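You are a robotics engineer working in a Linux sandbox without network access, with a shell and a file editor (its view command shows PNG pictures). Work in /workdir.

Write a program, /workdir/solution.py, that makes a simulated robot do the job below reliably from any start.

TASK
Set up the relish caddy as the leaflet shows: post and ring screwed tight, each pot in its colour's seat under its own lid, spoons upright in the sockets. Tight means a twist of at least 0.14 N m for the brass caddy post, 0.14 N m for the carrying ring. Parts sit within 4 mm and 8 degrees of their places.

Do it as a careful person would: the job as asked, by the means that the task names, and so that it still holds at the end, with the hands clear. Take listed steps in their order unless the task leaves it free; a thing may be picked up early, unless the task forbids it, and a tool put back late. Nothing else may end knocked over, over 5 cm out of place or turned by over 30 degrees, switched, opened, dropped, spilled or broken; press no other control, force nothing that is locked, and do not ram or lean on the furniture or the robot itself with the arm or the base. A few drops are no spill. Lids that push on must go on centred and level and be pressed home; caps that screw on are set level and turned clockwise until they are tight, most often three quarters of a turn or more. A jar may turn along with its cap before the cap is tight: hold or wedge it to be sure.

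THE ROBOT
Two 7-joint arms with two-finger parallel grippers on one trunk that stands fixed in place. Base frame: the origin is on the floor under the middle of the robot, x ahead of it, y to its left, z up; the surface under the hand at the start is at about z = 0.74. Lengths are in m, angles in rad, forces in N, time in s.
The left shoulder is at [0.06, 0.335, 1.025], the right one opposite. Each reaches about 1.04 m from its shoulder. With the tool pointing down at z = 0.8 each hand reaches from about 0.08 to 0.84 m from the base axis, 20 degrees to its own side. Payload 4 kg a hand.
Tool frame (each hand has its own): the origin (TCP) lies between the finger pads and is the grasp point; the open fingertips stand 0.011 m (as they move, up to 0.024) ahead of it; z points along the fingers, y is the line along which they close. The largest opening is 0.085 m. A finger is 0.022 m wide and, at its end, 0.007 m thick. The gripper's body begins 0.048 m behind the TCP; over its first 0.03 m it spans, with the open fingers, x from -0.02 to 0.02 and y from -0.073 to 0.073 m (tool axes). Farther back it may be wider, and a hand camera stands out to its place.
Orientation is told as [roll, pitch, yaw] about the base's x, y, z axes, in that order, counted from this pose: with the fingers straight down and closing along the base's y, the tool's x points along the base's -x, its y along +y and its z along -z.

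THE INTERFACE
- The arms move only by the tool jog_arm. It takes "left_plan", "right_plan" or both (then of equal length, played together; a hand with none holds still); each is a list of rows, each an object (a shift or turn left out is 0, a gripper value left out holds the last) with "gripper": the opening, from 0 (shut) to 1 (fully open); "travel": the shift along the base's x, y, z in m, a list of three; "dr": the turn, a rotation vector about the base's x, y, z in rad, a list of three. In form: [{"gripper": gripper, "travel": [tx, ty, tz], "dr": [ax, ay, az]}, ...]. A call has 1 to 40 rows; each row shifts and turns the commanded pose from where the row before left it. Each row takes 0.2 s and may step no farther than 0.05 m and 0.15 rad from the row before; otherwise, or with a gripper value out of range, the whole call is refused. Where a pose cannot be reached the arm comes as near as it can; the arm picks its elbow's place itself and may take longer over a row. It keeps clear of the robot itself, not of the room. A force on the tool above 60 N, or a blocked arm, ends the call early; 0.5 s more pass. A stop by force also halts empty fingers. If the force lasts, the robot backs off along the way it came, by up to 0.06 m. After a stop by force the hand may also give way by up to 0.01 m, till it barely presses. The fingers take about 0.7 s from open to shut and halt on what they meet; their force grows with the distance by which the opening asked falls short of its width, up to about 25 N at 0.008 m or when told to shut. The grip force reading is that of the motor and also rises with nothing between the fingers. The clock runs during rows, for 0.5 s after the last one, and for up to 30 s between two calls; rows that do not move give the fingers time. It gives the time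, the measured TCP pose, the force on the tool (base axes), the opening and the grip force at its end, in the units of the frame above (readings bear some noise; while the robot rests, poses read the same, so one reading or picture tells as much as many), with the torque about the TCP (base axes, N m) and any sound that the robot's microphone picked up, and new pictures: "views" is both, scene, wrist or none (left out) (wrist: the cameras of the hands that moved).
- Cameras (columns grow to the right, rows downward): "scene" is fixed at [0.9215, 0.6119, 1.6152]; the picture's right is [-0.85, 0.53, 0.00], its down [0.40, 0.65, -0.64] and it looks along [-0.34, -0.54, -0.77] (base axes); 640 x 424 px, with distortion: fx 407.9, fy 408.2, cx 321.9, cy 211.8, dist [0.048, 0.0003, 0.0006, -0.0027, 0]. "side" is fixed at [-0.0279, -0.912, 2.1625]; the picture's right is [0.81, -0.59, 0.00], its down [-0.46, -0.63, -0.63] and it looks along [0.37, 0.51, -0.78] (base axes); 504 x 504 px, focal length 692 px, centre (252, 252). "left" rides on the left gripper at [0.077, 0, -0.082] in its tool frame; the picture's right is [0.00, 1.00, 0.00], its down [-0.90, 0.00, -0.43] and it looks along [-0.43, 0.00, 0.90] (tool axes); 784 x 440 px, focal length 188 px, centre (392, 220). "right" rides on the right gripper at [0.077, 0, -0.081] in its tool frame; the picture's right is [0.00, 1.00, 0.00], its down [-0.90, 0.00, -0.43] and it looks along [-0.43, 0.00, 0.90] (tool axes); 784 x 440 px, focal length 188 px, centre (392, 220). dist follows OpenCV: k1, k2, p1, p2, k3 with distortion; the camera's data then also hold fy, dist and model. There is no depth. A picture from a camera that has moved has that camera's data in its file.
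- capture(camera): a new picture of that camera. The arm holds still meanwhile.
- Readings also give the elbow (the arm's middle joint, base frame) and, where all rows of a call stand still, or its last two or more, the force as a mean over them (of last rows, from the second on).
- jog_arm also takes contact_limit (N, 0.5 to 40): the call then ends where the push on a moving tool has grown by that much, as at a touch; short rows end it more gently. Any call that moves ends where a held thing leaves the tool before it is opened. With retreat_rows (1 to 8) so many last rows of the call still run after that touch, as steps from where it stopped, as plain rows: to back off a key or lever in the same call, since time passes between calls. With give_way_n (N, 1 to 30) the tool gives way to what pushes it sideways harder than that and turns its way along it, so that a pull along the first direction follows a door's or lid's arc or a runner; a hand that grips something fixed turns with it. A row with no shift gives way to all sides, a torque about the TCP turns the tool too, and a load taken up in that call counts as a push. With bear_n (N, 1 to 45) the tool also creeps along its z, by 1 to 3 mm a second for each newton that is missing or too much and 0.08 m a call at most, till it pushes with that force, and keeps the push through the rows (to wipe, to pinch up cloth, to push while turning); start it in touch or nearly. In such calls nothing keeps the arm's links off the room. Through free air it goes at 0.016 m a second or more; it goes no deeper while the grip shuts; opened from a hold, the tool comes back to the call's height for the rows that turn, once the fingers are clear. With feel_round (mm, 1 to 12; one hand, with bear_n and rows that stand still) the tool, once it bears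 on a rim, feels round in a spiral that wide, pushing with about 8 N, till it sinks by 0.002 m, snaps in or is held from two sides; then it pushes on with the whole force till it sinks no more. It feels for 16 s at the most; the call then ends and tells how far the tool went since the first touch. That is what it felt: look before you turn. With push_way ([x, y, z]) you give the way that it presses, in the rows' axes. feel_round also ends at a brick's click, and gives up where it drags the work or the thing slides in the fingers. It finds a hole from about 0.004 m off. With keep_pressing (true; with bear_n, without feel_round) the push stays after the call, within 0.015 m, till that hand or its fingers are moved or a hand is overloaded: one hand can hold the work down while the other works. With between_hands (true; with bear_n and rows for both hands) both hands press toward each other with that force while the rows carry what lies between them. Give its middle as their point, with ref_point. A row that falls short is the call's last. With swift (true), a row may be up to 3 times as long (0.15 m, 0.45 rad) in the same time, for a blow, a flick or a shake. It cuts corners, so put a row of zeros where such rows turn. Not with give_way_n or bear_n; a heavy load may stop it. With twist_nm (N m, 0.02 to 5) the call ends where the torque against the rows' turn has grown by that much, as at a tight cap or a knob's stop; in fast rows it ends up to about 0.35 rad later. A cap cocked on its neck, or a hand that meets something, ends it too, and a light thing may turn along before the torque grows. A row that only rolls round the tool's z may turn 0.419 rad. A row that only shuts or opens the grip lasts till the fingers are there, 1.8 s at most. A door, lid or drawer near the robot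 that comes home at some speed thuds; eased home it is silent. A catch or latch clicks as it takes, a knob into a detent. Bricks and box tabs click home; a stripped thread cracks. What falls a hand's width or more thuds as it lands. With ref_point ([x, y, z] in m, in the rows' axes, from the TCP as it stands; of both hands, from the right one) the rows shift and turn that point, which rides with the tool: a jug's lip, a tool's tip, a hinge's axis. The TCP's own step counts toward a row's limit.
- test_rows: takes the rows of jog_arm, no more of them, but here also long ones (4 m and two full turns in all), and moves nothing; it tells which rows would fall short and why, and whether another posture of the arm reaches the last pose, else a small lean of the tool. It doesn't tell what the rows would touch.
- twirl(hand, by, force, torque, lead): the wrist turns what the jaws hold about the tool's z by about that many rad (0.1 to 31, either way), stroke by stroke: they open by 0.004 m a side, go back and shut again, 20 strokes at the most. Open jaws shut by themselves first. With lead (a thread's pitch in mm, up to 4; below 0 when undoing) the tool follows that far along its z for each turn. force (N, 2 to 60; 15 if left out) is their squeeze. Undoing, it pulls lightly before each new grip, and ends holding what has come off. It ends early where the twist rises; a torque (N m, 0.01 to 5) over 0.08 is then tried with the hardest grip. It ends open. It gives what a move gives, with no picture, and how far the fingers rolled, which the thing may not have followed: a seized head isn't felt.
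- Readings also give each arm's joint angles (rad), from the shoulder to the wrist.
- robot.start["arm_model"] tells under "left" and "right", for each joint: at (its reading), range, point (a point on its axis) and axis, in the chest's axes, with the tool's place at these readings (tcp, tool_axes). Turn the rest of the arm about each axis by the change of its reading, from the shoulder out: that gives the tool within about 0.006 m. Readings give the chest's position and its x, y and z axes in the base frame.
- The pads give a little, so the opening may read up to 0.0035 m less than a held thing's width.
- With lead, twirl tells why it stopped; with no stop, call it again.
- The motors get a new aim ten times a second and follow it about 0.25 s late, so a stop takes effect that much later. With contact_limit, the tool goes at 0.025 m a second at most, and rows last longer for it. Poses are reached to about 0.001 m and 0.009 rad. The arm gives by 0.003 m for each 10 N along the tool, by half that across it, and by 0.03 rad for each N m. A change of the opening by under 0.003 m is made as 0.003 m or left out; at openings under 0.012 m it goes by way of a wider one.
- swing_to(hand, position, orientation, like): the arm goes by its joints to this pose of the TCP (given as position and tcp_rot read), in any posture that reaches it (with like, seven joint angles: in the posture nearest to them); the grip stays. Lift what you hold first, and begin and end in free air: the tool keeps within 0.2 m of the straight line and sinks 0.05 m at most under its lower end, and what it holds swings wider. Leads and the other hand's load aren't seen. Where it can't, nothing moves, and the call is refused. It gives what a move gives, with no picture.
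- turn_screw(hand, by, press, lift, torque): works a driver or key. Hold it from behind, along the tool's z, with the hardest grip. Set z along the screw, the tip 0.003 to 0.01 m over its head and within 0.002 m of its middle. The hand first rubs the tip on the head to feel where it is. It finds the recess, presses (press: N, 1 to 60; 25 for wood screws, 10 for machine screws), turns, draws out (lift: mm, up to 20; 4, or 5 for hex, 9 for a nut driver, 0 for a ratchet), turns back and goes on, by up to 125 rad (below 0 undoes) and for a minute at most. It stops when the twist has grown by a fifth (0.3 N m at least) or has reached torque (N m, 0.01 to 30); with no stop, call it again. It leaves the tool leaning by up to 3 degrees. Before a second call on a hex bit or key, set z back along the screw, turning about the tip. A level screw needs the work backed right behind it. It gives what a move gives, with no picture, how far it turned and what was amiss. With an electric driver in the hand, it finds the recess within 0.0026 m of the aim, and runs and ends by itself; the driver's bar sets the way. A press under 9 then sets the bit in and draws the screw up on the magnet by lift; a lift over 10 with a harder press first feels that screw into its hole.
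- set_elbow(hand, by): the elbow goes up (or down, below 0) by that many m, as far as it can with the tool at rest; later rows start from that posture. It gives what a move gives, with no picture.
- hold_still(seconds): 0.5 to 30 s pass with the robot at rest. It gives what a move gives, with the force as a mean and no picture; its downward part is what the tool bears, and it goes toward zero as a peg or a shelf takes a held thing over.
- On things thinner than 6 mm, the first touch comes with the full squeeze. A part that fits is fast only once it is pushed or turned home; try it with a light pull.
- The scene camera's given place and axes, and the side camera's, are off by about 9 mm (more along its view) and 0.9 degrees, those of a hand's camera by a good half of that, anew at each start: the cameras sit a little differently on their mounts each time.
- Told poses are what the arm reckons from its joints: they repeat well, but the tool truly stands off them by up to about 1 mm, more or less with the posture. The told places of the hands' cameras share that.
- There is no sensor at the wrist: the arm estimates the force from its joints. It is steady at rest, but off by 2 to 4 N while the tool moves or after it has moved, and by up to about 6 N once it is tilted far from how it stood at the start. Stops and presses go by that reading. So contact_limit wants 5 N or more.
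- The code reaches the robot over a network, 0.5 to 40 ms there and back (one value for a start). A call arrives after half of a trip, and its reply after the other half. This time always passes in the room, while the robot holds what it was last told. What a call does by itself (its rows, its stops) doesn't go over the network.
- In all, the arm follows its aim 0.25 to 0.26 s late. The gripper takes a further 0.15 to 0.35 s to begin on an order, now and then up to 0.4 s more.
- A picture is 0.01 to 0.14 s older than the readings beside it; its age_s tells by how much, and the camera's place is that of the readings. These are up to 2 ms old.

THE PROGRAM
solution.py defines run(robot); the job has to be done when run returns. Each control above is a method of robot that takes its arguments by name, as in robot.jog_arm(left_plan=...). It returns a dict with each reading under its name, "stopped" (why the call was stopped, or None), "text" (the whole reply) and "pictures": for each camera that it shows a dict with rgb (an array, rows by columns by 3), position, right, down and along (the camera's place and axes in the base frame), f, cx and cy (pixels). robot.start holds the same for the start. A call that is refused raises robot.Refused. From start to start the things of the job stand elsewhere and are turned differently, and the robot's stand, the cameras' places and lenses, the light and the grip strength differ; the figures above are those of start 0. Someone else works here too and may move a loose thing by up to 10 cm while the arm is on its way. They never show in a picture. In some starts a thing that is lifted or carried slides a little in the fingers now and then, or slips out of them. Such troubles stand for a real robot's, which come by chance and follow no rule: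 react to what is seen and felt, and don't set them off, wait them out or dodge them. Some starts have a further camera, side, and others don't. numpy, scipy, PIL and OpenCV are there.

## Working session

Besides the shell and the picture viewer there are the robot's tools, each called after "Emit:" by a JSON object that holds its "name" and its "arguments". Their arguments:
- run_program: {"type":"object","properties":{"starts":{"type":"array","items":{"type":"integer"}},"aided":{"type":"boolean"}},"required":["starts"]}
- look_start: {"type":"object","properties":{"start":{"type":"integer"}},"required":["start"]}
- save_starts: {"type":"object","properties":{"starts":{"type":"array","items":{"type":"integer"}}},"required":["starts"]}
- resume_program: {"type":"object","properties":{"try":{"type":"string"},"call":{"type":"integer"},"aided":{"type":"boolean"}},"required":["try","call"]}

Start 0 reads:
time_s: 0.0
left_position: [0.5275, 0.1306, 1.0062]
left_tcp_rot: [0.0, 0.0, 0.002]
left_wrist_force: [0.0, 0.0, 0.0]
left_torque: [0.0, 0.0, 0.0]
left_opening: 0.0852
left_finger_force: 0.1
left_joint angles: [0.045, 0.585, -0.635, 1.297, 0.342, 1.367, 2.473]
left_elbow: [0.2892, 0.3259, 1.3781]
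right_position: [0.4722, -0.269, 1.0868]
right_tcp_rot: [0.0, 0.0, 0.0]
right_wrist_force: [0.0, 0.0, 0.0]
right_torque: [0.0, 0.0, 0.0]
right_opening: 0.0852
right_finger_force: 0.1
right_joint angles: [-0.648, 0.593, -1.419, 1.41, 0.586, 1.62, 2.435]
right_elbow: [0.237, -0.4771, 1.377]
chest position: [0.0, -0.0001, 1.0248]
chest axes: [[1.0, 0.0004, 0.0], [-0.0004, 1.0, 0.0], [0.0, 0.0, 1.0]]
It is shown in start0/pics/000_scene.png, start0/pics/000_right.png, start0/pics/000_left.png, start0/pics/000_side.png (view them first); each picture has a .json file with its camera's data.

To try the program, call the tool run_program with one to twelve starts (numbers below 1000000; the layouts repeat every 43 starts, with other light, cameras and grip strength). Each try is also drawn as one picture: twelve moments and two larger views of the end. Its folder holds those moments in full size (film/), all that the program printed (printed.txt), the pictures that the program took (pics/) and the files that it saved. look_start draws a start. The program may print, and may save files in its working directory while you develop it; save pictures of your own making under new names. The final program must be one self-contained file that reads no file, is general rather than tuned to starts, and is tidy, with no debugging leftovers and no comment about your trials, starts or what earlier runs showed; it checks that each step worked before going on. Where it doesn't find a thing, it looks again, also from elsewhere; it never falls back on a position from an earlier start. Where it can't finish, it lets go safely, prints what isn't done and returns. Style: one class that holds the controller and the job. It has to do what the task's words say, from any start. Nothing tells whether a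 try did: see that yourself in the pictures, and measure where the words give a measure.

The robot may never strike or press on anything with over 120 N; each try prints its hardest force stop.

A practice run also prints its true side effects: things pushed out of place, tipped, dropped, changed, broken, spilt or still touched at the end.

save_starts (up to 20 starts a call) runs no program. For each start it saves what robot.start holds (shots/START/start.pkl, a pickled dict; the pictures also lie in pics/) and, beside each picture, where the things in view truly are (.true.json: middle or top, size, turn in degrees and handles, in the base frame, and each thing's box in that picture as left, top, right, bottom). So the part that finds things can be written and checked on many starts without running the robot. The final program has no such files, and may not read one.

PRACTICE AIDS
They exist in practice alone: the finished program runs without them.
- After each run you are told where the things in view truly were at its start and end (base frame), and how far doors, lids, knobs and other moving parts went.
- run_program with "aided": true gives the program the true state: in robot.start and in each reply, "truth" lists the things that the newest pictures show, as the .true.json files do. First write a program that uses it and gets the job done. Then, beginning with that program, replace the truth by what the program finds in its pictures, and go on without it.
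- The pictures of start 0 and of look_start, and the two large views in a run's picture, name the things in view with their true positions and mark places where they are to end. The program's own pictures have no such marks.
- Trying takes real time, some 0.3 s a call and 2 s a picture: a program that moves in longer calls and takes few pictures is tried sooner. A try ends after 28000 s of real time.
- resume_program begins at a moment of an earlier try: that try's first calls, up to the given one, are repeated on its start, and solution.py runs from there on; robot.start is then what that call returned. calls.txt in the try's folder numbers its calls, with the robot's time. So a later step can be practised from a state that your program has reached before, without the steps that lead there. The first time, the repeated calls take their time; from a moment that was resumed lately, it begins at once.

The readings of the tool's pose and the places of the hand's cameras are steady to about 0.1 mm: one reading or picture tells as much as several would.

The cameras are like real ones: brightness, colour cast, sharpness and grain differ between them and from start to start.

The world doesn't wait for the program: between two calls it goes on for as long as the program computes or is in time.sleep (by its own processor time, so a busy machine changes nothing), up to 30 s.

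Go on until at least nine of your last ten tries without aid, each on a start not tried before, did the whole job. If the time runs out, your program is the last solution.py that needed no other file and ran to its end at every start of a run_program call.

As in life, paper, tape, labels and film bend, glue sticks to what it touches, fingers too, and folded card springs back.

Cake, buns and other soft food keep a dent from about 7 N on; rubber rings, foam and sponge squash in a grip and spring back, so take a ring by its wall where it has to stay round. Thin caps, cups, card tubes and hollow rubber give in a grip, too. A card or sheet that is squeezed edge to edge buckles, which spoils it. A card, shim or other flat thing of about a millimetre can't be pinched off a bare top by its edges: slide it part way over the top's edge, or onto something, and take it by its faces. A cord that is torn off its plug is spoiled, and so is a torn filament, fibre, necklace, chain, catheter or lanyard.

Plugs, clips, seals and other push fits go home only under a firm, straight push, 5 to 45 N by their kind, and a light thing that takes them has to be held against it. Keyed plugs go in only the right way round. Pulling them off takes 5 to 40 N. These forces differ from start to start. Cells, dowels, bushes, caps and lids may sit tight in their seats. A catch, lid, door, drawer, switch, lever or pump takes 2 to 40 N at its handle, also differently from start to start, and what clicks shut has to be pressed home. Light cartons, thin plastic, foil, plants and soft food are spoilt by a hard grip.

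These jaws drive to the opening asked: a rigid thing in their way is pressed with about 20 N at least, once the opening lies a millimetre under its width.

```bash
cd /workdir; ls -laR . | head -60; nproc; free -g; python3 -c "import cv2, scipy, numpy; print(cv2.__version__, scipy.__version__, numpy.__version__)"
```

```text
.:
total 16
drwxr-xr-x  4 agent agent 4096 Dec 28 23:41 .
drwxr-xr-x 22 root  root  4096 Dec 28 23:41 ..
drwxr-xr-x  2 agent agent 4096 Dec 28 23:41 pics
drwxr-xr-x  3 agent agent 4096 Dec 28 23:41 start0

./pics:
total 8
drwxr-xr-x 2 agent agent 4096 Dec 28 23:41 .
drwxr-xr-x 4 agent agent 4096 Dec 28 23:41 ..

./start0:
total 12
drwxr-xr-x 3 agent agent 4096 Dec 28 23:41 .
drwxr-xr-x 4 agent agent 4096 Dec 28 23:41 ..
drwxr-xr-x 2 agent agent 4096 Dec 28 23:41 pics

./start0/pics:
total 1788
drwxr-xr-x 2 agent agent   4096 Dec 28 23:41 .
drwxr-xr-x 3 agent agent   4096 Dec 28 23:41 ..
-rw-r--r-- 1 agent agent    194 Jan  1  1970 000_left.json
-rw-r--r-- 1 agent agent 469543 Jan  1  1970 000_left.png
-rw-r--r-- 1 agent agent    192 Jan  1  1970 000_right.json
-rw-r--r-- 1 agent agent 558401 Jan  1  1970 000_right.png
-rw-r--r-- 1 agent agent    275 Jan  1  1970 000_scene.json
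-rw-r--r-- 1 agent agent 396976 Jan  1  1970 000_scene.png
-rw-r--r-- 1 agent agent    197 Jan  1  1970 000_side.json
-rw-r--r-- 1 agent agent 375361 Jan  1  1970 000_side.png
2
               total        used        free      shared  buff/cache   available
Mem:               3           0           3           0           0           3
Swap:              0           0           0
4.12.0 1.16.1 2.3.5
```

View /workdir/start0/pics/000_scene.png

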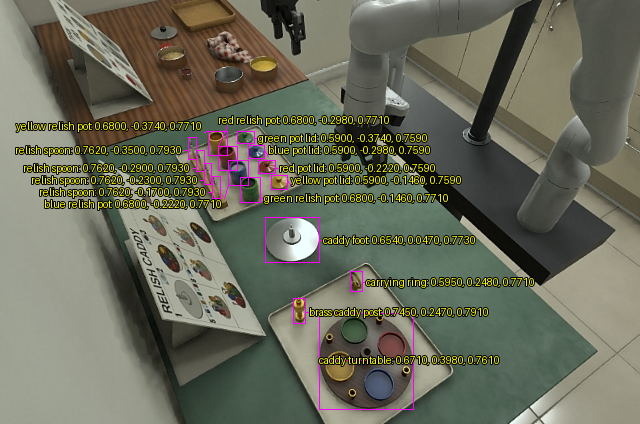

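View /workdir/start0/pics/000_right.png

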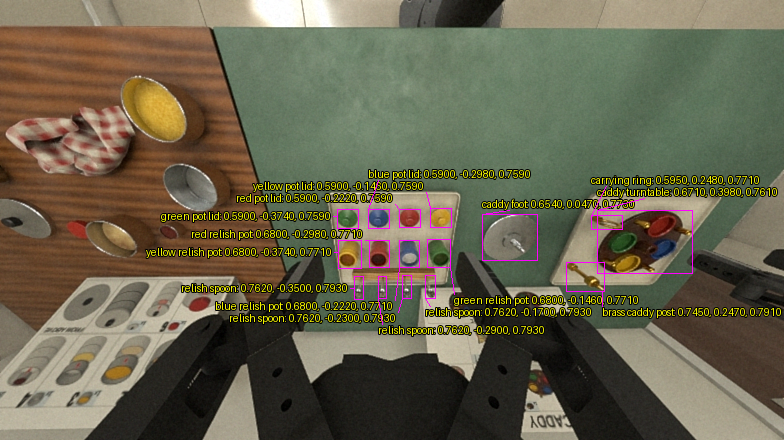

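View /workdir/start0/pics/000_left.png

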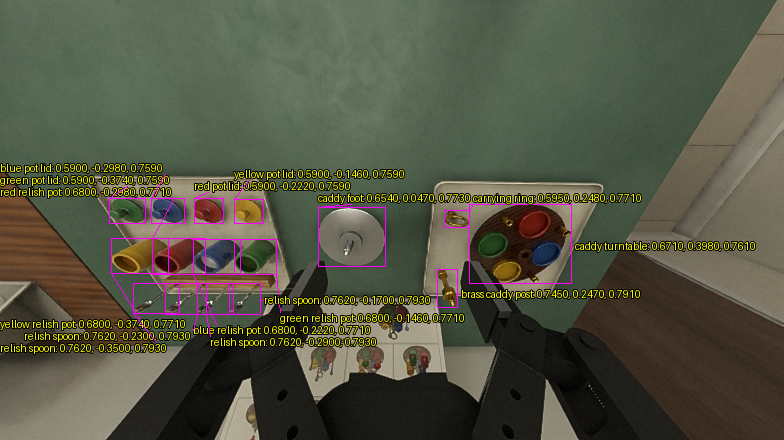

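View /workdir/start0/pics/000_side.png

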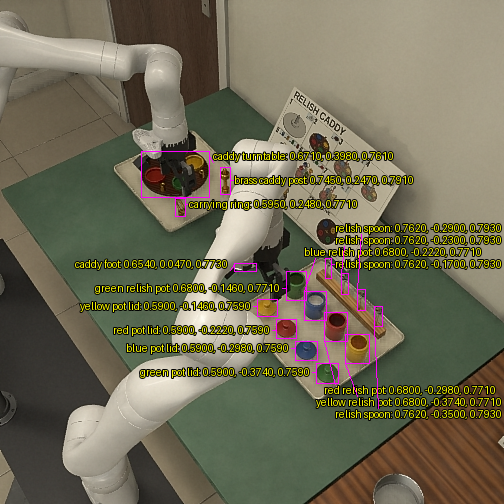

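Emit:
{"name": "save_starts", "arguments": {"starts": [0,1,2,3,4,5,6,7,8,9,10,11,12,13,14,15,16,17,18,19]}}

```text
shots/0: start.pkl, pics/000_scene.true.json, pics/000_right.true.json, pics/000_left.true.json, pics/000_side.true.json
shots/1: start.pkl, pics/000_scene.true.json, pics/000_right.true.json, pics/000_left.true.json, pics/000_side.true.json
shots/2: start.pkl, pics/000_scene.true.json, pics/000_right.true.json, pics/000_left.true.json, pics/000_side.true.json
shots/3: start.pkl, pics/000_scene.true.json, pics/000_right.true.json, pics/000_left.true.json, pics/000_side.true.json
shots/4: start.pkl, pics/000_scene.true.json, pics/000_right.true.json, pics/000_left.true.json, pics/000_side.true.json
shots/5: start.pkl, pics/000_scene.true.json, pics/000_right.true.json, pics/000_left.true.json, pics/000_side.true.json
shots/6: start.pkl, pics/000_scene.true.json, pics/000_right.true.json, pics/000_left.true.json, pics/000_side.true.json
shots/7: start.pkl, pics/000_scene.true.json, pics/000_right.true.json, pics/000_left.true.json, pics/000_side.true.json
shots/8: start.pkl, pics/000_scene.true.json, pics/000_right.true.json, pics/000_left.true.json, pics/000_side.true.json
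shots/9: start.pkl, pics/000_scene.true.json, pics/000_right.true.json, pics/000_left.true.json, pics/000_side.true.json
shots/10: start.pkl, pics/000_scene.true.json, pics/000_right.true.json, pics/000_left.true.json, pics/000_side.true.json
shots/11: start.pkl, pics/000_scene.true.json, pics/000_right.true.json, pics/000_left.true.json, pics/000_side.true.json
shots/12: start.pkl, pics/000_scene.true.json, pics/000_right.true.json, pics/000_left.true.json, pics/000_side.true.json
shots/13: start.pkl, pics/000_scene.true.json, pics/000_right.true.json, pics/000_left.true.json, pics/000_side.true.json
shots/14: start.pkl, pics/000_scene.true.json, pics/000_right.true.json, pics/000_left.true.json, pics/000_side.true.json
shots/15: start.pkl, pics/000_scene.true.json, pics/000_right.true.json, pics/000_left.true.json, pics/000_side.true.json
shots/16: start.pkl, pics/000_scene.true.json, pics/000_right.true.json, pics/000_left.true.json, pics/000_side.true.json
shots/17: start.pkl, pics/000_scene.true.json, pics/000_right.true.json, pics/000_left.true.json, pics/000_side.true.json
shots/18: start.pkl, pics/000_scene.true.json, pics/000_right.true.json, pics/000_left.true.json, pics/000_side.true.json
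shots/19: start.pkl, pics/000_scene.true.json, pics/000_right.true.json, pics/000_left.true.json, pics/000_side.true.json
```

```bash
cd /workdir; cat start0/pics/*.json; ls -R shots | head -40
```

```text
{"position": [0.4496, 0.1312, 1.0864], "right": [-0.0006, 1.0, -0.0003], "down": [0.9037, 0.0007, 0.4282], "along": [0.4282, -0.0, -0.9037], "f": 188.4, "cx": 392.0, "cy": 220.0, "age_s": 0.023}{"position": [0.3957, -0.2695, 1.1677], "right": [-0.0003, 1.0, -0.0001], "down": [0.9034, 0.0003, 0.429], "along": [0.429, 0.0, -0.9034], "f": 188.4, "cx": 392.0, "cy": 220.0, "age_s": 0.033}{"position": [0.9215, 0.6119, 1.6152], "right": [-0.8508, 0.5255, 0.0], "down": [0.4038, 0.6536, -0.6401], "along": [-0.3364, -0.5446, -0.7683], "f": 407.9, "cx": 321.9, "cy": 211.8, "fy": 408.2, "dist": [0.048, 0.0003, 0.0006, -0.0027, 0], "model": "radial", "age_s": 0.014}{"position": [-0.0279, -0.912, 2.1625], "right": [0.8077, -0.5895, 0.0], "down": [-0.4572, -0.6264, -0.6314], "along": [0.3722, 0.51, -0.7755], "f": 692.4, "cx": 252.0, "cy": 252.0, "age_s": 0.036}shots:
0
1
10
11
12
13
14
15
16
17
18
19
2
3
4
5
6
7
8
9

shots/0:
pics
start.pkl

shots/0/pics:
000_left.json
000_left.png
000_left.true.json
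000_right.json
000_right.png
000_right.true.json
000_scene.json
000_scene.png
000_scene.true.json
000_side.json
000_side.png
000_side.true.json
```

```bash
cd /workdir; cat shots/0/pics/000_scene.true.json; echo; python3 -c "
import pickle
d=pickle.load(open('shots/0/start.pkl','rb'))
for k,v in d.items():
    if k=='pictures':
        for c,p in v.items(): print(c,{a:(b.shape if hasattr(b,'shape') else b) for a,b in p.items()})
    else: print(k,repr(v))
"
```

```text
{"time_s": 0.0, "things": [{"name": "caddy foot", "centre": [0.654, 0.047, 0.773], "size": [0.14, 0.14, 0.067], "yaw": -12.0, "tilt": 0, "foot_top_z": [0.74, 0.807], "box": [265, 217, 319, 262]}, {"name": "caddy turntable", "centre": [0.671, 0.398, 0.761], "size": [0.196, 0.196, 0.035], "yaw": -55.0, "tilt": 0, "foot_top_z": [0.744, 0.779], "box": [319, 313, 413, 409]}, {"name": "red relish pot", "centre": [0.68, -0.298, 0.771], "size": [0.05, 0.05, 0.055], "yaw": -90.0, "tilt": 0, "foot_top_z": [0.744, 0.799], "box": [218, 146, 237, 170]}, {"name": "red pot lid", "centre": [0.59, -0.222, 0.759], "size": [0.05, 0.05, 0.03], "yaw": -90.0, "tilt": 0, "foot_top_z": [0.744, 0.774], "box": [258, 160, 275, 173]}, {"name": "green relish pot", "centre": [0.68, -0.146, 0.771], "size": [0.05, 0.05, 0.055], "yaw": -90.0, "tilt": 0, "foot_top_z": [0.744, 0.799], "box": [240, 177, 260, 202]}, {"name": "green pot lid", "centre": [0.59, -0.374, 0.759], "size": [0.05, 0.05, 0.03], "yaw": -90.0, "tilt": 0, "foot_top_z": [0.744, 0.774], "box": [237, 131, 254, 143]}, {"name": "yellow relish pot", "centre": [0.68, -0.374, 0.771], "size": [0.05, 0.05, 0.055], "yaw": -90.0, "tilt": 0, "foot_top_z": [0.744, 0.799], "box": [208, 131, 227, 155]}, {"name": "yellow pot lid", "centre": [0.59, -0.146, 0.759], "size": [0.05, 0.05, 0.03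], "yaw": -90.0, "tilt": 0, "foot_top_z": [0.744, 0.774], "box": [271, 175, 287, 189]}, {"name": "blue relish pot", "centre": [0.68, -0.222, 0.771], "size": [0.05, 0.05, 0.055], "yaw": -90.0, "tilt": 0, "foot_top_z": [0.744, 0.799], "box": [228, 160, 248, 185]}, {"name": "blue pot lid", "centre": [0.59, -0.298, 0.759], "size": [0.05, 0.05, 0.03], "yaw": -90.0, "tilt": 0, "foot_top_z": [0.744, 0.774], "box": [248, 145, 264, 158]}, {"name": "relish spoon", "centre": [0.762, -0.17, 0.793], "size": [0.021, 0.007, 0.098], "yaw": -90.0, "tilt": 0, "foot_top_z": [0.744, 0.842], "box": [212, 176, 220, 198]}, {"name": "relish spoon", "centre": [0.762, -0.23, 0.793], "size": [0.021, 0.007, 0.098], "yaw": -90.0, "tilt": 0, "foot_top_z": [0.744, 0.842], "box": [204, 163, 211, 184]}, {"name": "relish spoon", "centre": [0.762, -0.29, 0.793], "size": [0.021, 0.007, 0.098], "yaw": -90.0, "tilt": 0, "foot_top_z": [0.744, 0.842], "box": [196, 150, 204, 171]}, {"name": "relish spoon", "centre": [0.762, -0.35, 0.793], "size": [0.021, 0.007, 0.098], "yaw": -90.0, "tilt": 0, "foot_top_z": [0.744, 0.842], "box": [188, 137, 196, 159]}, {"name": "brass caddy post", "centre": [0.745, 0.247, 0.791], "size": [0.026, 0.026, 0.094], "yaw": -90.0, "tilt": 0, "foot_top_z": [0.744, 0.838], "box": [293, 298, 305, 323]}, {"name": "carrying ring", "centre": [0.595, 0.248, 0.771], "size": [0.044, 0.016, 0.055], "yaw": -90.0, "tilt": 0, "foot_top_z": [0.744, 0.799], "box": [350, 271, 362, 291]}]}
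stopped None
text 'time_s: 0.0\nleft_position: [0.5275, 0.1306, 1.0062]\nleft_tcp_rot: [0.0, 0.0, 0.002]\nleft_wrist_force: [0.0, 0.0, 0.0]\nleft_torque: [0.0, 0.0, 0.0]\nleft_opening: 0.0852\nleft_finger_force: 0.1\nleft_joint angles: [0.045, 0.585, -0.635, 1.297, 0.342, 1.367, 2.473]\nleft_elbow: [0.2892, 0.3259, 1.3781]\nright_position: [0.4722, -0.269, 1.0868]\nright_tcp_rot: [0.0, 0.0, 0.0]\nright_wrist_force: [0.0, 0.0, 0.0]\nright_torque: [0.0, 0.0, 0.0]\nright_opening: 0.0852\nright_finger_force: 0.1\nright_joint angles: [-0.648, 0.593, -1.419, 1.41, 0.586, 1.62, 2.435]\nright_elbow: [0.237, -0.4771, 1.377]\nchest position: [0.0, -0.0001, 1.0248]\nchest axes: [[1.0, 0.0004, 0.0], [-0.0004, 1.0, 0.0], [0.0, 0.0, 1.0]]'
time_s 0.0
left_position [0.5275, 0.1306, 1.0062]
left_tcp_rot [0.0, 0.0, 0.002]
left_wrist_force [0.0, 0.0, 0.0]
left_torque [0.0, 0.0, 0.0]
left_opening 0.0852
left_finger_force 0.1
left_joint angles [0.045, 0.585, -0.635, 1.297, 0.342, 1.367, 2.473]
left_elbow [0.2892, 0.3259, 1.3781]
right_position [0.4722, -0.269, 1.0868]
right_tcp_rot [0.0, 0.0, 0.0]
right_wrist_force [0.0, 0.0, 0.0]
right_torque [0.0, 0.0, 0.0]
right_opening 0.0852
right_finger_force 0.1
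right_joint angles [-0.648, 0.593, -1.419, 1.41, 0.586, 1.62, 2.435]
right_elbow [0.237, -0.4771, 1.377]
chest position [0.0, -0.0001, 1.0248]
chest axes [[1.0, 0.0004, 0.0], [-0.0004, 1.0, 0.0], [0.0, 0.0, 1.0]]
scene {'position': (3,), 'right': (3,), 'down': (3,), 'along': (3,), 'f': 407.9, 'cx': 321.9, 'cy': 211.8, 'fy': 408.2, 'dist': (5,), 'model': 'radial', 'age_s': 0.014, 'rgb': (424, 640, 3)}
right {'position': (3,), 'right': (3,), 'down': (3,), 'along': (3,), 'f': 188.4, 'cx': 392.0, 'cy': 220.0, 'age_s': 0.033, 'rgb': (440, 784, 3)}
left {'position': (3,), 'right': (3,), 'down': (3,), 'along': (3,), 'f': 188.4, 'cx': 392.0, 'cy': 220.0, 'age_s': 0.023, 'rgb': (440, 784, 3)}
side {'position': (3,), 'right': (3,), 'down': (3,), 'along': (3,), 'f': 692.4, 'cx': 252.0, 'cy': 252.0, 'age_s': 0.036, 'rgb': (504, 504, 3)}
arm_model {'left': {'at': [0.04503, 0.58538, -0.63495, 1.29748, 0.34139, 1.36589, 2.47313], 'range': [[-3.05433, 3.05433], [-2.19911, 2.19911], [-3.05433, 3.05433], [0.03491, 2.53073], [-3.05433, 3.05433], [-2.04204, 2.04204], [-3.05433, 3.05433]], 'point': [[0.06, 0.33, -0.1284], [0.0602, 0.3354, 0.0], [0.1767, 0.3365, 0.1753], [0.2894, 0.3263, 0.3528], [0.4463, 0.1949, 0.3125], [0.5276, 0.1306, 0.2909], [0.5275, 0.1304, 0.1235]], 'axis': [[0.0, 0.0, -1.0], [0.045, 0.999, 0.0], [0.552, -0.0248, 0.8335], [0.5301, 0.782, -0.3278], [0.7688, -0.6063, -0.2034], [0.6193, 0.7852, 0.0], [0.0001, -0.0001, -1.0]], 'slides': [False, False, False, False, False, False, False], 'tcp': [0.5275, 0.1304, -0.0186], 'tool_axes': [[-1.0, -0.0007, -0.0001], [-0.0007, 1.0, -0.0001], [0.0001, -0.0001, -1.0]]}, 'right': {'at': [-0.64787, 0.59376, -1.4186, 1.40988, 0.58713, 1.61932, 2.43421], 'range': [[-3.05433, 3.05433], [-2.19911, 2.19911], [-3.05433, 3.05433], [0.03491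, 2.53073], [-3.05433, 3.05433], [-2.04204, 2.04204], [-3.05433, 3.05433]], 'point': [[0.06, -0.33, -0.1284], [0.0568, -0.3343, 0.0], [0.1468, -0.4104, 0.1744], [0.237, -0.4775, 0.3523], [0.3917, -0.3383, 0.3661], [0.472, -0.2694, 0.3713], [0.472, -0.2692, 0.2038]], 'axis': [[0.0, 0.0, 1.0], [0.6035, 0.7974, 0.0], [-0.4461, 0.3376, -0.8289], [-0.5618, 0.6152, 0.553], [-0.7592, -0.6491, -0.0492], [-0.6498, 0.7601, -0.0003], [-0.0007, -0.0002, 1.0]], 'slides': [False, False, False, False, False, False, False], 'tcp': [0.4721, -0.2692, 0.0618], 'tool_axes': [[-1.0, 0.0001, -0.0007], [0.0001, 1.0, 0.0002], [0.0007, 0.0002, -1.0]]}}
```

```bash
cd /workdir; mkdir -p tmp; python3 -c "
from PIL import Image
im=Image.open('shots/0/pics/000_side.png').crop((250,70,410,270)).resize((960,1200),Image.LANCZOS); im.save('tmp/a.png')
im=Image.open('shots/0/pics/000_scene.png').crop((110,100,470,424)).resize((1260,1134),Image.LANCZOS); im.save('tmp/b.png')
"
```

```text
(no output)
```

View /workdir/tmp/a.png

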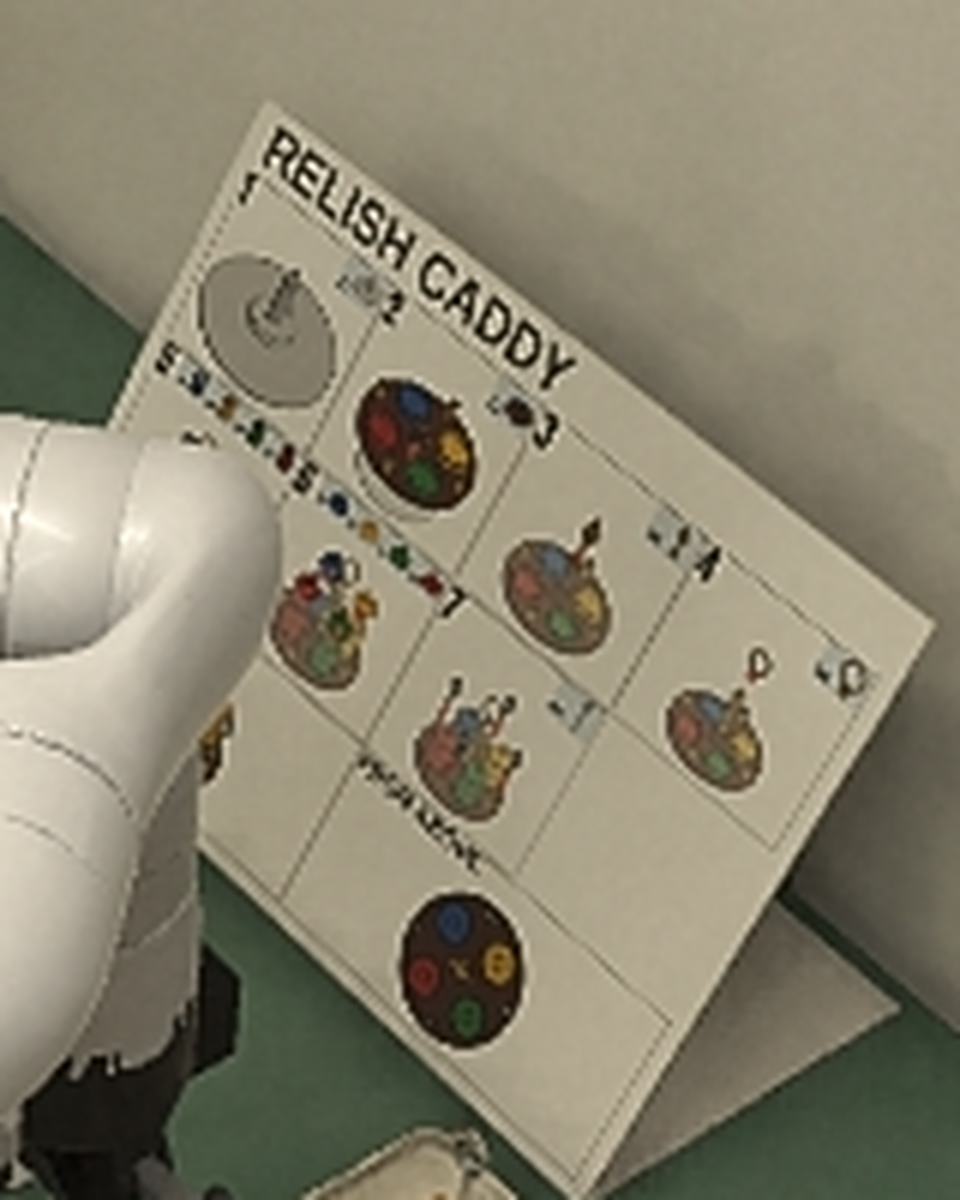

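View /workdir/tmp/b.png

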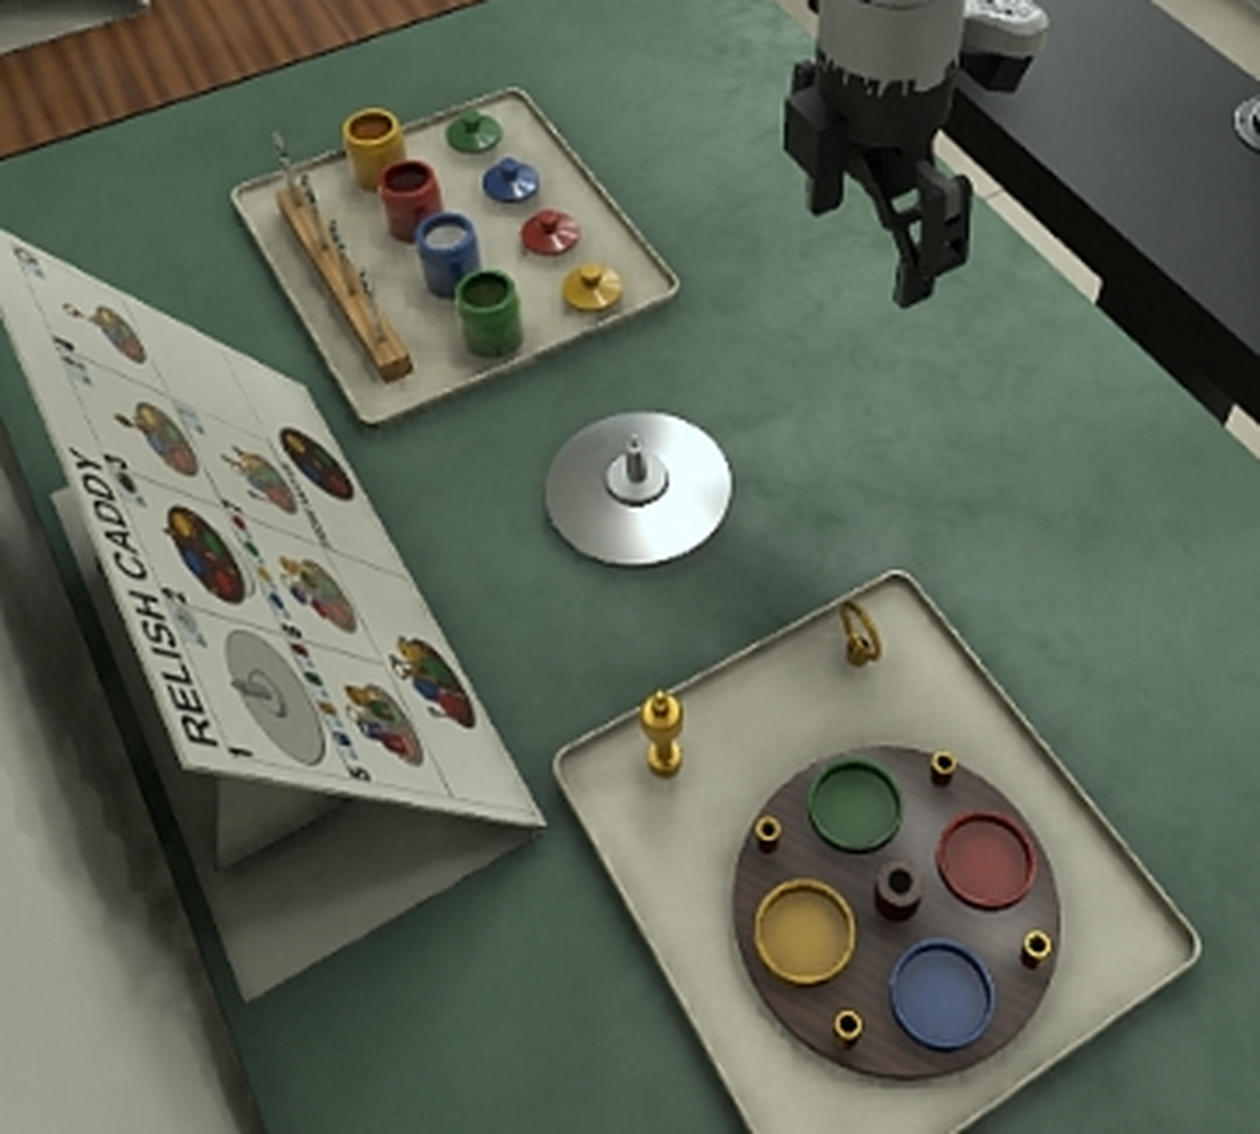

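Emit:
{"name": "save_starts", "arguments": {"starts": [20,21,22,23,24,25,26,27,28,29,30,31,32,33,34,35,36,37,38,39]}}

```text
shots/20: start.pkl, pics/000_scene.true.json, pics/000_right.true.json, pics/000_left.true.json, pics/000_side.true.json
shots/21: start.pkl, pics/000_scene.true.json, pics/000_right.true.json, pics/000_left.true.json, pics/000_side.true.json
shots/22: start.pkl, pics/000_scene.true.json, pics/000_right.true.json, pics/000_left.true.json, pics/000_side.true.json
shots/23: start.pkl, pics/000_scene.true.json, pics/000_right.true.json, pics/000_left.true.json, pics/000_side.true.json
shots/24: start.pkl, pics/000_scene.true.json, pics/000_right.true.json, pics/000_left.true.json, pics/000_side.true.json
shots/25: start.pkl, pics/000_scene.true.json, pics/000_right.true.json, pics/000_left.true.json, pics/000_side.true.json
shots/26: start.pkl, pics/000_scene.true.json, pics/000_right.true.json, pics/000_left.true.json, pics/000_side.true.json
shots/27: start.pkl, pics/000_scene.true.json, pics/000_right.true.json, pics/000_left.true.json, pics/000_side.true.json
shots/28: start.pkl, pics/000_scene.true.json, pics/000_right.true.json, pics/000_left.true.json, pics/000_side.true.json
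shots/29: start.pkl, pics/000_scene.true.json, pics/000_right.true.json, pics/000_left.true.json, pics/000_side.true.json
shots/30: start.pkl, pics/000_scene.true.json, pics/000_right.true.json, pics/000_left.true.json, pics/000_side.true.json
shots/31: start.pkl, pics/000_scene.true.json, pics/000_right.true.json, pics/000_left.true.json, pics/000_side.true.json
shots/32: start.pkl, pics/000_scene.true.json, pics/000_right.true.json, pics/000_left.true.json, pics/000_side.true.json
shots/33: start.pkl, pics/000_scene.true.json, pics/000_right.true.json, pics/000_left.true.json, pics/000_side.true.json
shots/34: start.pkl, pics/000_scene.true.json, pics/000_right.true.json, pics/000_left.true.json, pics/000_side.true.json
shots/35: start.pkl, pics/000_scene.true.json, pics/000_right.true.json, pics/000_left.true.json, pics/000_side.true.json
shots/36: start.pkl, pics/000_scene.true.json, pics/000_right.true.json, pics/000_left.true.json, pics/000_side.true.json
shots/37: start.pkl, pics/000_scene.true.json, pics/000_right.true.json, pics/000_left.true.json, pics/000_side.true.json
shots/38: start.pkl, pics/000_scene.true.json, pics/000_right.true.json, pics/000_left.true.json, pics/000_side.true.json
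shots/39: start.pkl, pics/000_scene.true.json, pics/000_right.true.json, pics/000_left.true.json, pics/000_side.true.json
```

Emit:
{"name": "save_starts", "arguments": {"starts": [40,41,42,43,44,45]}}

```text
shots/40: start.pkl, pics/000_scene.true.json, pics/000_right.true.json, pics/000_left.true.json, pics/000_side.true.json
shots/41: start.pkl, pics/000_scene.true.json, pics/000_right.true.json, pics/000_left.true.json, pics/000_side.true.json
shots/42: start.pkl, pics/000_scene.true.json, pics/000_right.true.json, pics/000_left.true.json, pics/000_side.true.json
shots/43: start.pkl, pics/000_scene.true.json, pics/000_right.true.json, pics/000_left.true.json, pics/000_side.true.json
shots/44: start.pkl, pics/000_scene.true.json, pics/000_right.true.json, pics/000_left.true.json, pics/000_side.true.json
shots/45: start.pkl, pics/000_scene.true.json, pics/000_right.true.json, pics/000_left.true.json, pics/000_side.true.json
```

```bash
cd /workdir; cat > tmp/sheet.py <<'E'
import sys
from PIL import Image, ImageDraw
def sheet(paths, cols, out, scale=1.0, labels=None):
    ims=[Image.open(p).convert('RGB') for p in paths]
    w=int(max(i.width for i in ims)*scale); h=int(max(i.height for i in ims)*scale)
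    rows=(len(ims)+cols-1)//cols
    S=Image.new('RGB',(w*cols,h*rows))
    for k,i in enumerate(ims):
        i=i.resize((int(i.width*scale),int(i.height*scale)),Image.LANCZOS)
        ImageDraw.Draw(i).text((3,3),labels[k] if labels else paths[k][-28:],fill=(255,255,0))
        S.paste(i,((k%cols)*w,(k//cols)*h))
    S.save(out)
if __name__=='__main__':
    sheet(sys.argv[4:],int(sys.argv[1]),sys.argv[3],float(sys.argv[2]))
E
python3 tmp/sheet.py 3 0.9 tmp/a.png $(for i in 1 2 3 4 5 6 7 8 9 10 11 12; do echo shots/$i/pics/000_scene.png; done)
python3 - <<'E'
import json,pickle,glob
import numpy as np
for s in range(46):
    d=pickle.load(open(f'shots/{s}/start.pkl','rb'))
    T={}
    for f in glob.glob(f'shots/{s}/pics/*.true.json'):
        for t in json.load(open(f))['things']:
            T[(t['name'],tuple(t['centre']))]=t
    g=lambda n:[t for t in T.values() if t['name']==n]
    out=[]
    for n in ['caddy foot','caddy turntable','brass caddy post','carrying ring','red relish pot','red pot lid','relish spoon']:
        for t in g(n)[:1]:
            out.append(f"{n.split()[-1][:4]} {t['centre'][0]:.2f},{t['centre'][1]:.2f} y{t['yaw']:.0f}")
    print(s,len(T),'side' in d['pictures'],g('caddy foot')[0]['foot_top_z'][0],' | '.join(out))
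E
```

```text
0 16 True 0.74 foot 0.65,0.05 y-12 | turn 0.67,0.40 y-55 | post 0.74,0.25 y-90 | ring 0.59,0.25 y-90 | pot 0.68,-0.30 y-90 | lid 0.59,-0.22 y-90 | spoo 0.76,-0.17 y-90
1 16 True 0.74 foot 0.62,0.11 y83 | turn 0.60,0.45 y-51 | post 0.69,0.31 y-86 | ring 0.54,0.30 y-86 | pot 0.63,-0.19 y-91 | lid 0.54,-0.11 y-91 | spoo 0.71,-0.06 y-91
2 16 True 0.74 foot 0.70,0.12 y96 | turn 0.65,0.42 y-51 | post 0.73,0.28 y-86 | ring 0.58,0.27 y-86 | pot 0.68,-0.23 y-87 | lid 0.59,-0.16 y-87 | spoo 0.76,-0.10 y-87
3 16 True 0.74 foot 0.68,0.13 y-84 | turn 0.61,0.44 y-55 | post 0.69,0.29 y-90 | ring 0.54,0.29 y-90 | pot 0.63,-0.18 y-89 | lid 0.54,-0.11 y-89 | spoo 0.71,-0.05 y-89
4 16 True 0.74 foot 0.59,0.14 y56 | turn 0.62,0.46 y-56 | post 0.69,0.31 y-91 | ring 0.54,0.31 y-91 | pot 0.63,-0.20 y-89 | lid 0.54,-0.13 y-89 | spoo 0.71,-0.08 y-89
5 16 True 0.74 foot 0.60,0.14 y-103 | turn 0.65,0.46 y-52 | post 0.73,0.31 y-87 | ring 0.58,0.30 y-87 | pot 0.68,-0.18 y-93 | lid 0.59,-0.10 y-93 | spoo 0.76,-0.06 y-93
6 16 True 0.74 foot 0.64,0.05 y24 | turn 0.64,0.37 y-47 | post 0.73,0.24 y-82 | ring 0.58,0.21 y-82 | pot 0.68,-0.31 y-87 | lid 0.59,-0.24 y-87 | spoo 0.76,-0.18 y-87
7 16 True 0.74 foot 0.64,0.17 y72 | turn 0.62,0.48 y-53 | post 0.70,0.33 y-88 | ring 0.55,0.33 y-88 | pot 0.62,-0.14 y-91 | lid 0.54,-0.06 y-91 | spoo 0.71,-0.01 y-91
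8 16 True 0.74 foot 0.58,0.19 y88 | turn 0.61,0.54 y-51 | post 0.69,0.39 y-86 | ring 0.54,0.38 y-86 | pot 0.63,-0.11 y-93 | lid 0.54,-0.03 y-93 | spoo 0.72,0.02 y-93
9 16 True 0.74 foot 0.54,0.14 y0 | turn 0.61,0.47 y-56 | post 0.69,0.32 y-91 | ring 0.54,0.32 y-91 | pot 0.63,-0.21 y-89 | lid 0.54,-0.14 y-89 | spoo 0.71,-0.08 y-89
10 16 True 0.74 foot 0.67,0.09 y53 | turn 0.66,0.44 y-57 | post 0.73,0.29 y-92 | ring 0.58,0.30 y-92 | pot 0.68,-0.23 y-91 | lid 0.59,-0.15 y-91 | spoo 0.76,-0.10 y-91
11 16 True 0.74 foot 0.61,0.10 y-44 | turn 0.65,0.42 y-48 | post 0.74,0.28 y-83 | ring 0.59,0.27 y-83 | pot 0.68,-0.22 y-90 | lid 0.59,-0.15 y-90 | spoo 0.76,-0.09 y-90
12 16 True 0.74 foot 0.65,0.06 y-171 | turn 0.67,0.40 y-58 | post 0.73,0.25 y-93 | ring 0.58,0.26 y-93 | pot 0.68,-0.26 y-89 | lid 0.59,-0.19 y-89 | spoo 0.76,-0.13 y-89
13 16 True 0.74 foot 0.64,0.19 y156 | turn 0.64,0.54 y-49 | post 0.73,0.40 y-84 | ring 0.58,0.38 y-84 | pot 0.68,-0.16 y-89 | lid 0.59,-0.08 y-89 | spoo 0.76,-0.03 y-89
14 16 True 0.74 foot 0.54,0.23 y35 | turn 0.61,0.57 y-56 | post 0.68,0.42 y-91 | ring 0.53,0.43 y-91 | pot 0.63,-0.10 y-90 | lid 0.54,-0.02 y-90 | spoo 0.71,0.03 y-90
15 16 True 0.74 foot 0.66,0.04 y-158 | turn 0.58,0.38 y-44 | post 0.69,0.25 y-79 | ring 0.54,0.22 y-79 | pot 0.63,-0.30 y-90 | lid 0.54,-0.22 y-90 | spoo 0.71,-0.17 y-90
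16 16 True 0.74 foot 0.58,0.18 y60 | turn 0.61,0.51 y-54 | post 0.69,0.37 y-89 | ring 0.54,0.36 y-89 | pot 0.63,-0.15 y-89 | lid 0.54,-0.07 y-89 | spoo 0.71,-0.02 y-89
17 16 True 0.74 foot 0.72,0.07 y-21 | turn 0.63,0.42 y-42 | post 0.74,0.29 y-77 | ring 0.59,0.26 y-77 | pot 0.68,-0.26 y-88 | lid 0.59,-0.18 y-88 | spoo 0.76,-0.13 y-88
18 16 True 0.74 foot 0.56,0.10 y-8 | turn 0.58,0.45 y-42 | post 0.69,0.32 y-77 | ring 0.54,0.29 y-77 | pot 0.63,-0.21 y-90 | lid 0.54,-0.14 y-90 | spoo 0.71,-0.08 y-90
19 16 True 0.74 foot 0.59,0.14 y154 | turn 0.60,0.46 y-53 | post 0.68,0.31 y-88 | ring 0.53,0.31 y-88 | pot 0.63,-0.20 y-90 | lid 0.54,-0.12 y-90 | spoo 0.71,-0.07 y-90
20 16 True 0.74 foot 0.67,0.14 y28 | turn 0.61,0.47 y-55 | post 0.69,0.32 y-90 | ring 0.54,0.32 y-90 | pot 0.63,-0.21 y-92 | lid 0.54,-0.13 y-92 | spoo 0.72,-0.08 y-92
21 16 True 0.74 foot 0.68,0.14 y137 | turn 0.67,0.49 y-55 | post 0.74,0.34 y-90 | ring 0.59,0.34 y-90 | pot 0.68,-0.20 y-87 | lid 0.59,-0.13 y-87 | spoo 0.76,-0.07 y-87
22 16 True 0.74 foot 0.63,0.17 y-9 | turn 0.59,0.49 y-51 | post 0.68,0.35 y-86 | ring 0.53,0.34 y-86 | pot 0.63,-0.15 y-90 | lid 0.54,-0.07 y-90 | spoo 0.71,-0.02 y-90
23 16 True 0.74 foot 0.69,0.14 y-82 | turn 0.67,0.46 y-55 | post 0.74,0.30 y-90 | ring 0.59,0.30 y-90 | pot 0.68,-0.22 y-90 | lid 0.59,-0.14 y-90 | spoo 0.76,-0.09 y-90
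24 16 True 0.74 foot 0.60,0.23 y155 | turn 0.61,0.56 y-56 | post 0.68,0.40 y-91 | ring 0.53,0.41 y-91 | pot 0.63,-0.10 y-90 | lid 0.54,-0.02 y-90 | spoo 0.71,0.03 y-90
25 16 True 0.74 foot 0.64,0.14 y-107 | turn 0.59,0.47 y-49 | post 0.68,0.33 y-84 | ring 0.53,0.31 y-84 | pot 0.63,-0.20 y-90 | lid 0.54,-0.13 y-90 | spoo 0.72,-0.07 y-90
26 16 True 0.74 foot 0.59,0.11 y145 | turn 0.61,0.47 y-53 | post 0.70,0.33 y-88 | ring 0.55,0.32 y-88 | pot 0.63,-0.20 y-90 | lid 0.54,-0.12 y-90 | spoo 0.71,-0.07 y-90
27 16 True 0.74 foot 0.64,0.09 y-154 | turn 0.66,0.45 y-52 | post 0.74,0.30 y-87 | ring 0.59,0.29 y-87 | pot 0.68,-0.25 y-90 | lid 0.59,-0.17 y-90 | spoo 0.76,-0.12 y-90
28 16 True 0.74 foot 0.61,0.03 y-63 | turn 0.65,0.38 y-50 | post 0.74,0.24 y-85 | ring 0.59,0.23 y-85 | pot 0.68,-0.30 y-90 | lid 0.59,-0.22 y-90 | spoo 0.76,-0.17 y-90
29 16 True 0.74 foot 0.63,0.07 y33 | turn 0.61,0.40 y-57 | post 0.68,0.25 y-92 | ring 0.53,0.26 y-92 | pot 0.63,-0.26 y-90 | lid 0.54,-0.18 y-90 | spoo 0.71,-0.13 y-90
30 16 True 0.74 foot 0.63,0.13 y17 | turn 0.67,0.44 y-56 | post 0.74,0.29 y-91 | ring 0.59,0.29 y-91 | pot 0.68,-0.20 y-90 | lid 0.59,-0.12 y-90 | spoo 0.76,-0.07 y-90
31 16 True 0.74 foot 0.67,0.10 y-80 | turn 0.65,0.42 y-51 | post 0.74,0.27 y-86 | ring 0.59,0.27 y-86 | pot 0.68,-0.23 y-90 | lid 0.59,-0.15 y-90 | spoo 0.77,-0.10 y-90
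32 16 True 0.74 foot 0.65,0.24 y145 | turn 0.61,0.58 y-52 | post 0.69,0.43 y-87 | ring 0.54,0.42 y-87 | pot 0.63,-0.09 y-90 | lid 0.54,-0.02 y-90 | spoo 0.71,0.03 y-90
33 16 True 0.74 foot 0.58,0.13 y13 | turn 0.61,0.47 y-55 | post 0.69,0.32 y-90 | ring 0.54,0.32 y-90 | pot 0.63,-0.20 y-90 | lid 0.54,-0.12 y-90 | spoo 0.71,-0.07 y-90
34 16 True 0.74 foot 0.62,0.13 y102 | turn 0.67,0.50 y-54 | post 0.75,0.35 y-89 | ring 0.60,0.35 y-89 | pot 0.68,-0.20 y-90 | lid 0.59,-0.12 y-90 | spoo 0.76,-0.07 y-90
35 16 True 0.74 foot 0.67,0.16 y-8 | turn 0.58,0.48 y-43 | post 0.69,0.35 y-78 | ring 0.54,0.32 y-78 | pot 0.63,-0.20 y-90 | lid 0.54,-0.12 y-90 | spoo 0.71,-0.07 y-90
36 16 True 0.74 foot 0.62,0.14 y72 | turn 0.62,0.47 y-54 | post 0.70,0.32 y-89 | ring 0.55,0.32 y-89 | pot 0.63,-0.20 y-91 | lid 0.54,-0.13 y-91 | spoo 0.71,-0.08 y-91
37 16 True 0.74 foot 0.59,0.10 y-42 | turn 0.65,0.44 y-50 | post 0.74,0.29 y-85 | ring 0.59,0.28 y-85 | pot 0.68,-0.24 y-88 | lid 0.59,-0.17 y-88 | spoo 0.76,-0.11 y-88
38 16 True 0.74 foot 0.58,0.07 y-125 | turn 0.61,0.44 y-54 | post 0.69,0.29 y-89 | ring 0.54,0.29 y-89 | pot 0.63,-0.25 y-89 | lid 0.54,-0.18 y-89 | spoo 0.71,-0.12 y-89
39 16 True 0.74 foot 0.60,0.14 y-82 | turn 0.60,0.47 y-52 | post 0.68,0.32 y-87 | ring 0.53,0.32 y-87 | pot 0.63,-0.20 y-90 | lid 0.54,-0.12 y-90 | spoo 0.71,-0.07 y-90
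40 16 True 0.74 foot 0.55,0.13 y141 | turn 0.62,0.44 y-55 | post 0.69,0.29 y-90 | ring 0.54,0.29 y-90 | pot 0.63,-0.20 y-90 | lid 0.54,-0.12 y-90 | spoo 0.71,-0.07 y-90
41 16 True 0.74 foot 0.56,0.14 y165 | turn 0.59,0.46 y-45 | post 0.69,0.32 y-80 | ring 0.54,0.29 y-80 | pot 0.63,-0.21 y-90 | lid 0.54,-0.13 y-90 | spoo 0.71,-0.08 y-90
42 16 True 0.74 foot 0.66,0.16 y100 | turn 0.65,0.46 y-53 | post 0.73,0.31 y-88 | ring 0.58,0.30 y-88 | pot 0.68,-0.20 y-90 | lid 0.59,-0.12 y-90 | spoo 0.76,-0.07 y-90
43 16 True 0.74 foot 0.65,0.05 y-12 | turn 0.67,0.40 y-55 | post 0.74,0.25 y-90 | ring 0.59,0.25 y-90 | pot 0.68,-0.30 y-90 | lid 0.59,-0.22 y-90 | spoo 0.76,-0.17 y-90
44 16 True 0.74 foot 0.62,0.11 y83 | turn 0.60,0.45 y-51 | post 0.69,0.31 y-86 | ring 0.54,0.30 y-86 | pot 0.63,-0.19 y-91 | lid 0.54,-0.11 y-91 | spoo 0.71,-0.06 y-91
45 16 True 0.74 foot 0.70,0.12 y96 | turn 0.65,0.42 y-51 | post 0.73,0.28 y-86 | ring 0.58,0.27 y-86 | pot 0.68,-0.23 y-87 | lid 0.59,-0.16 y-87 | spoo 0.76,-0.10 y-87
```

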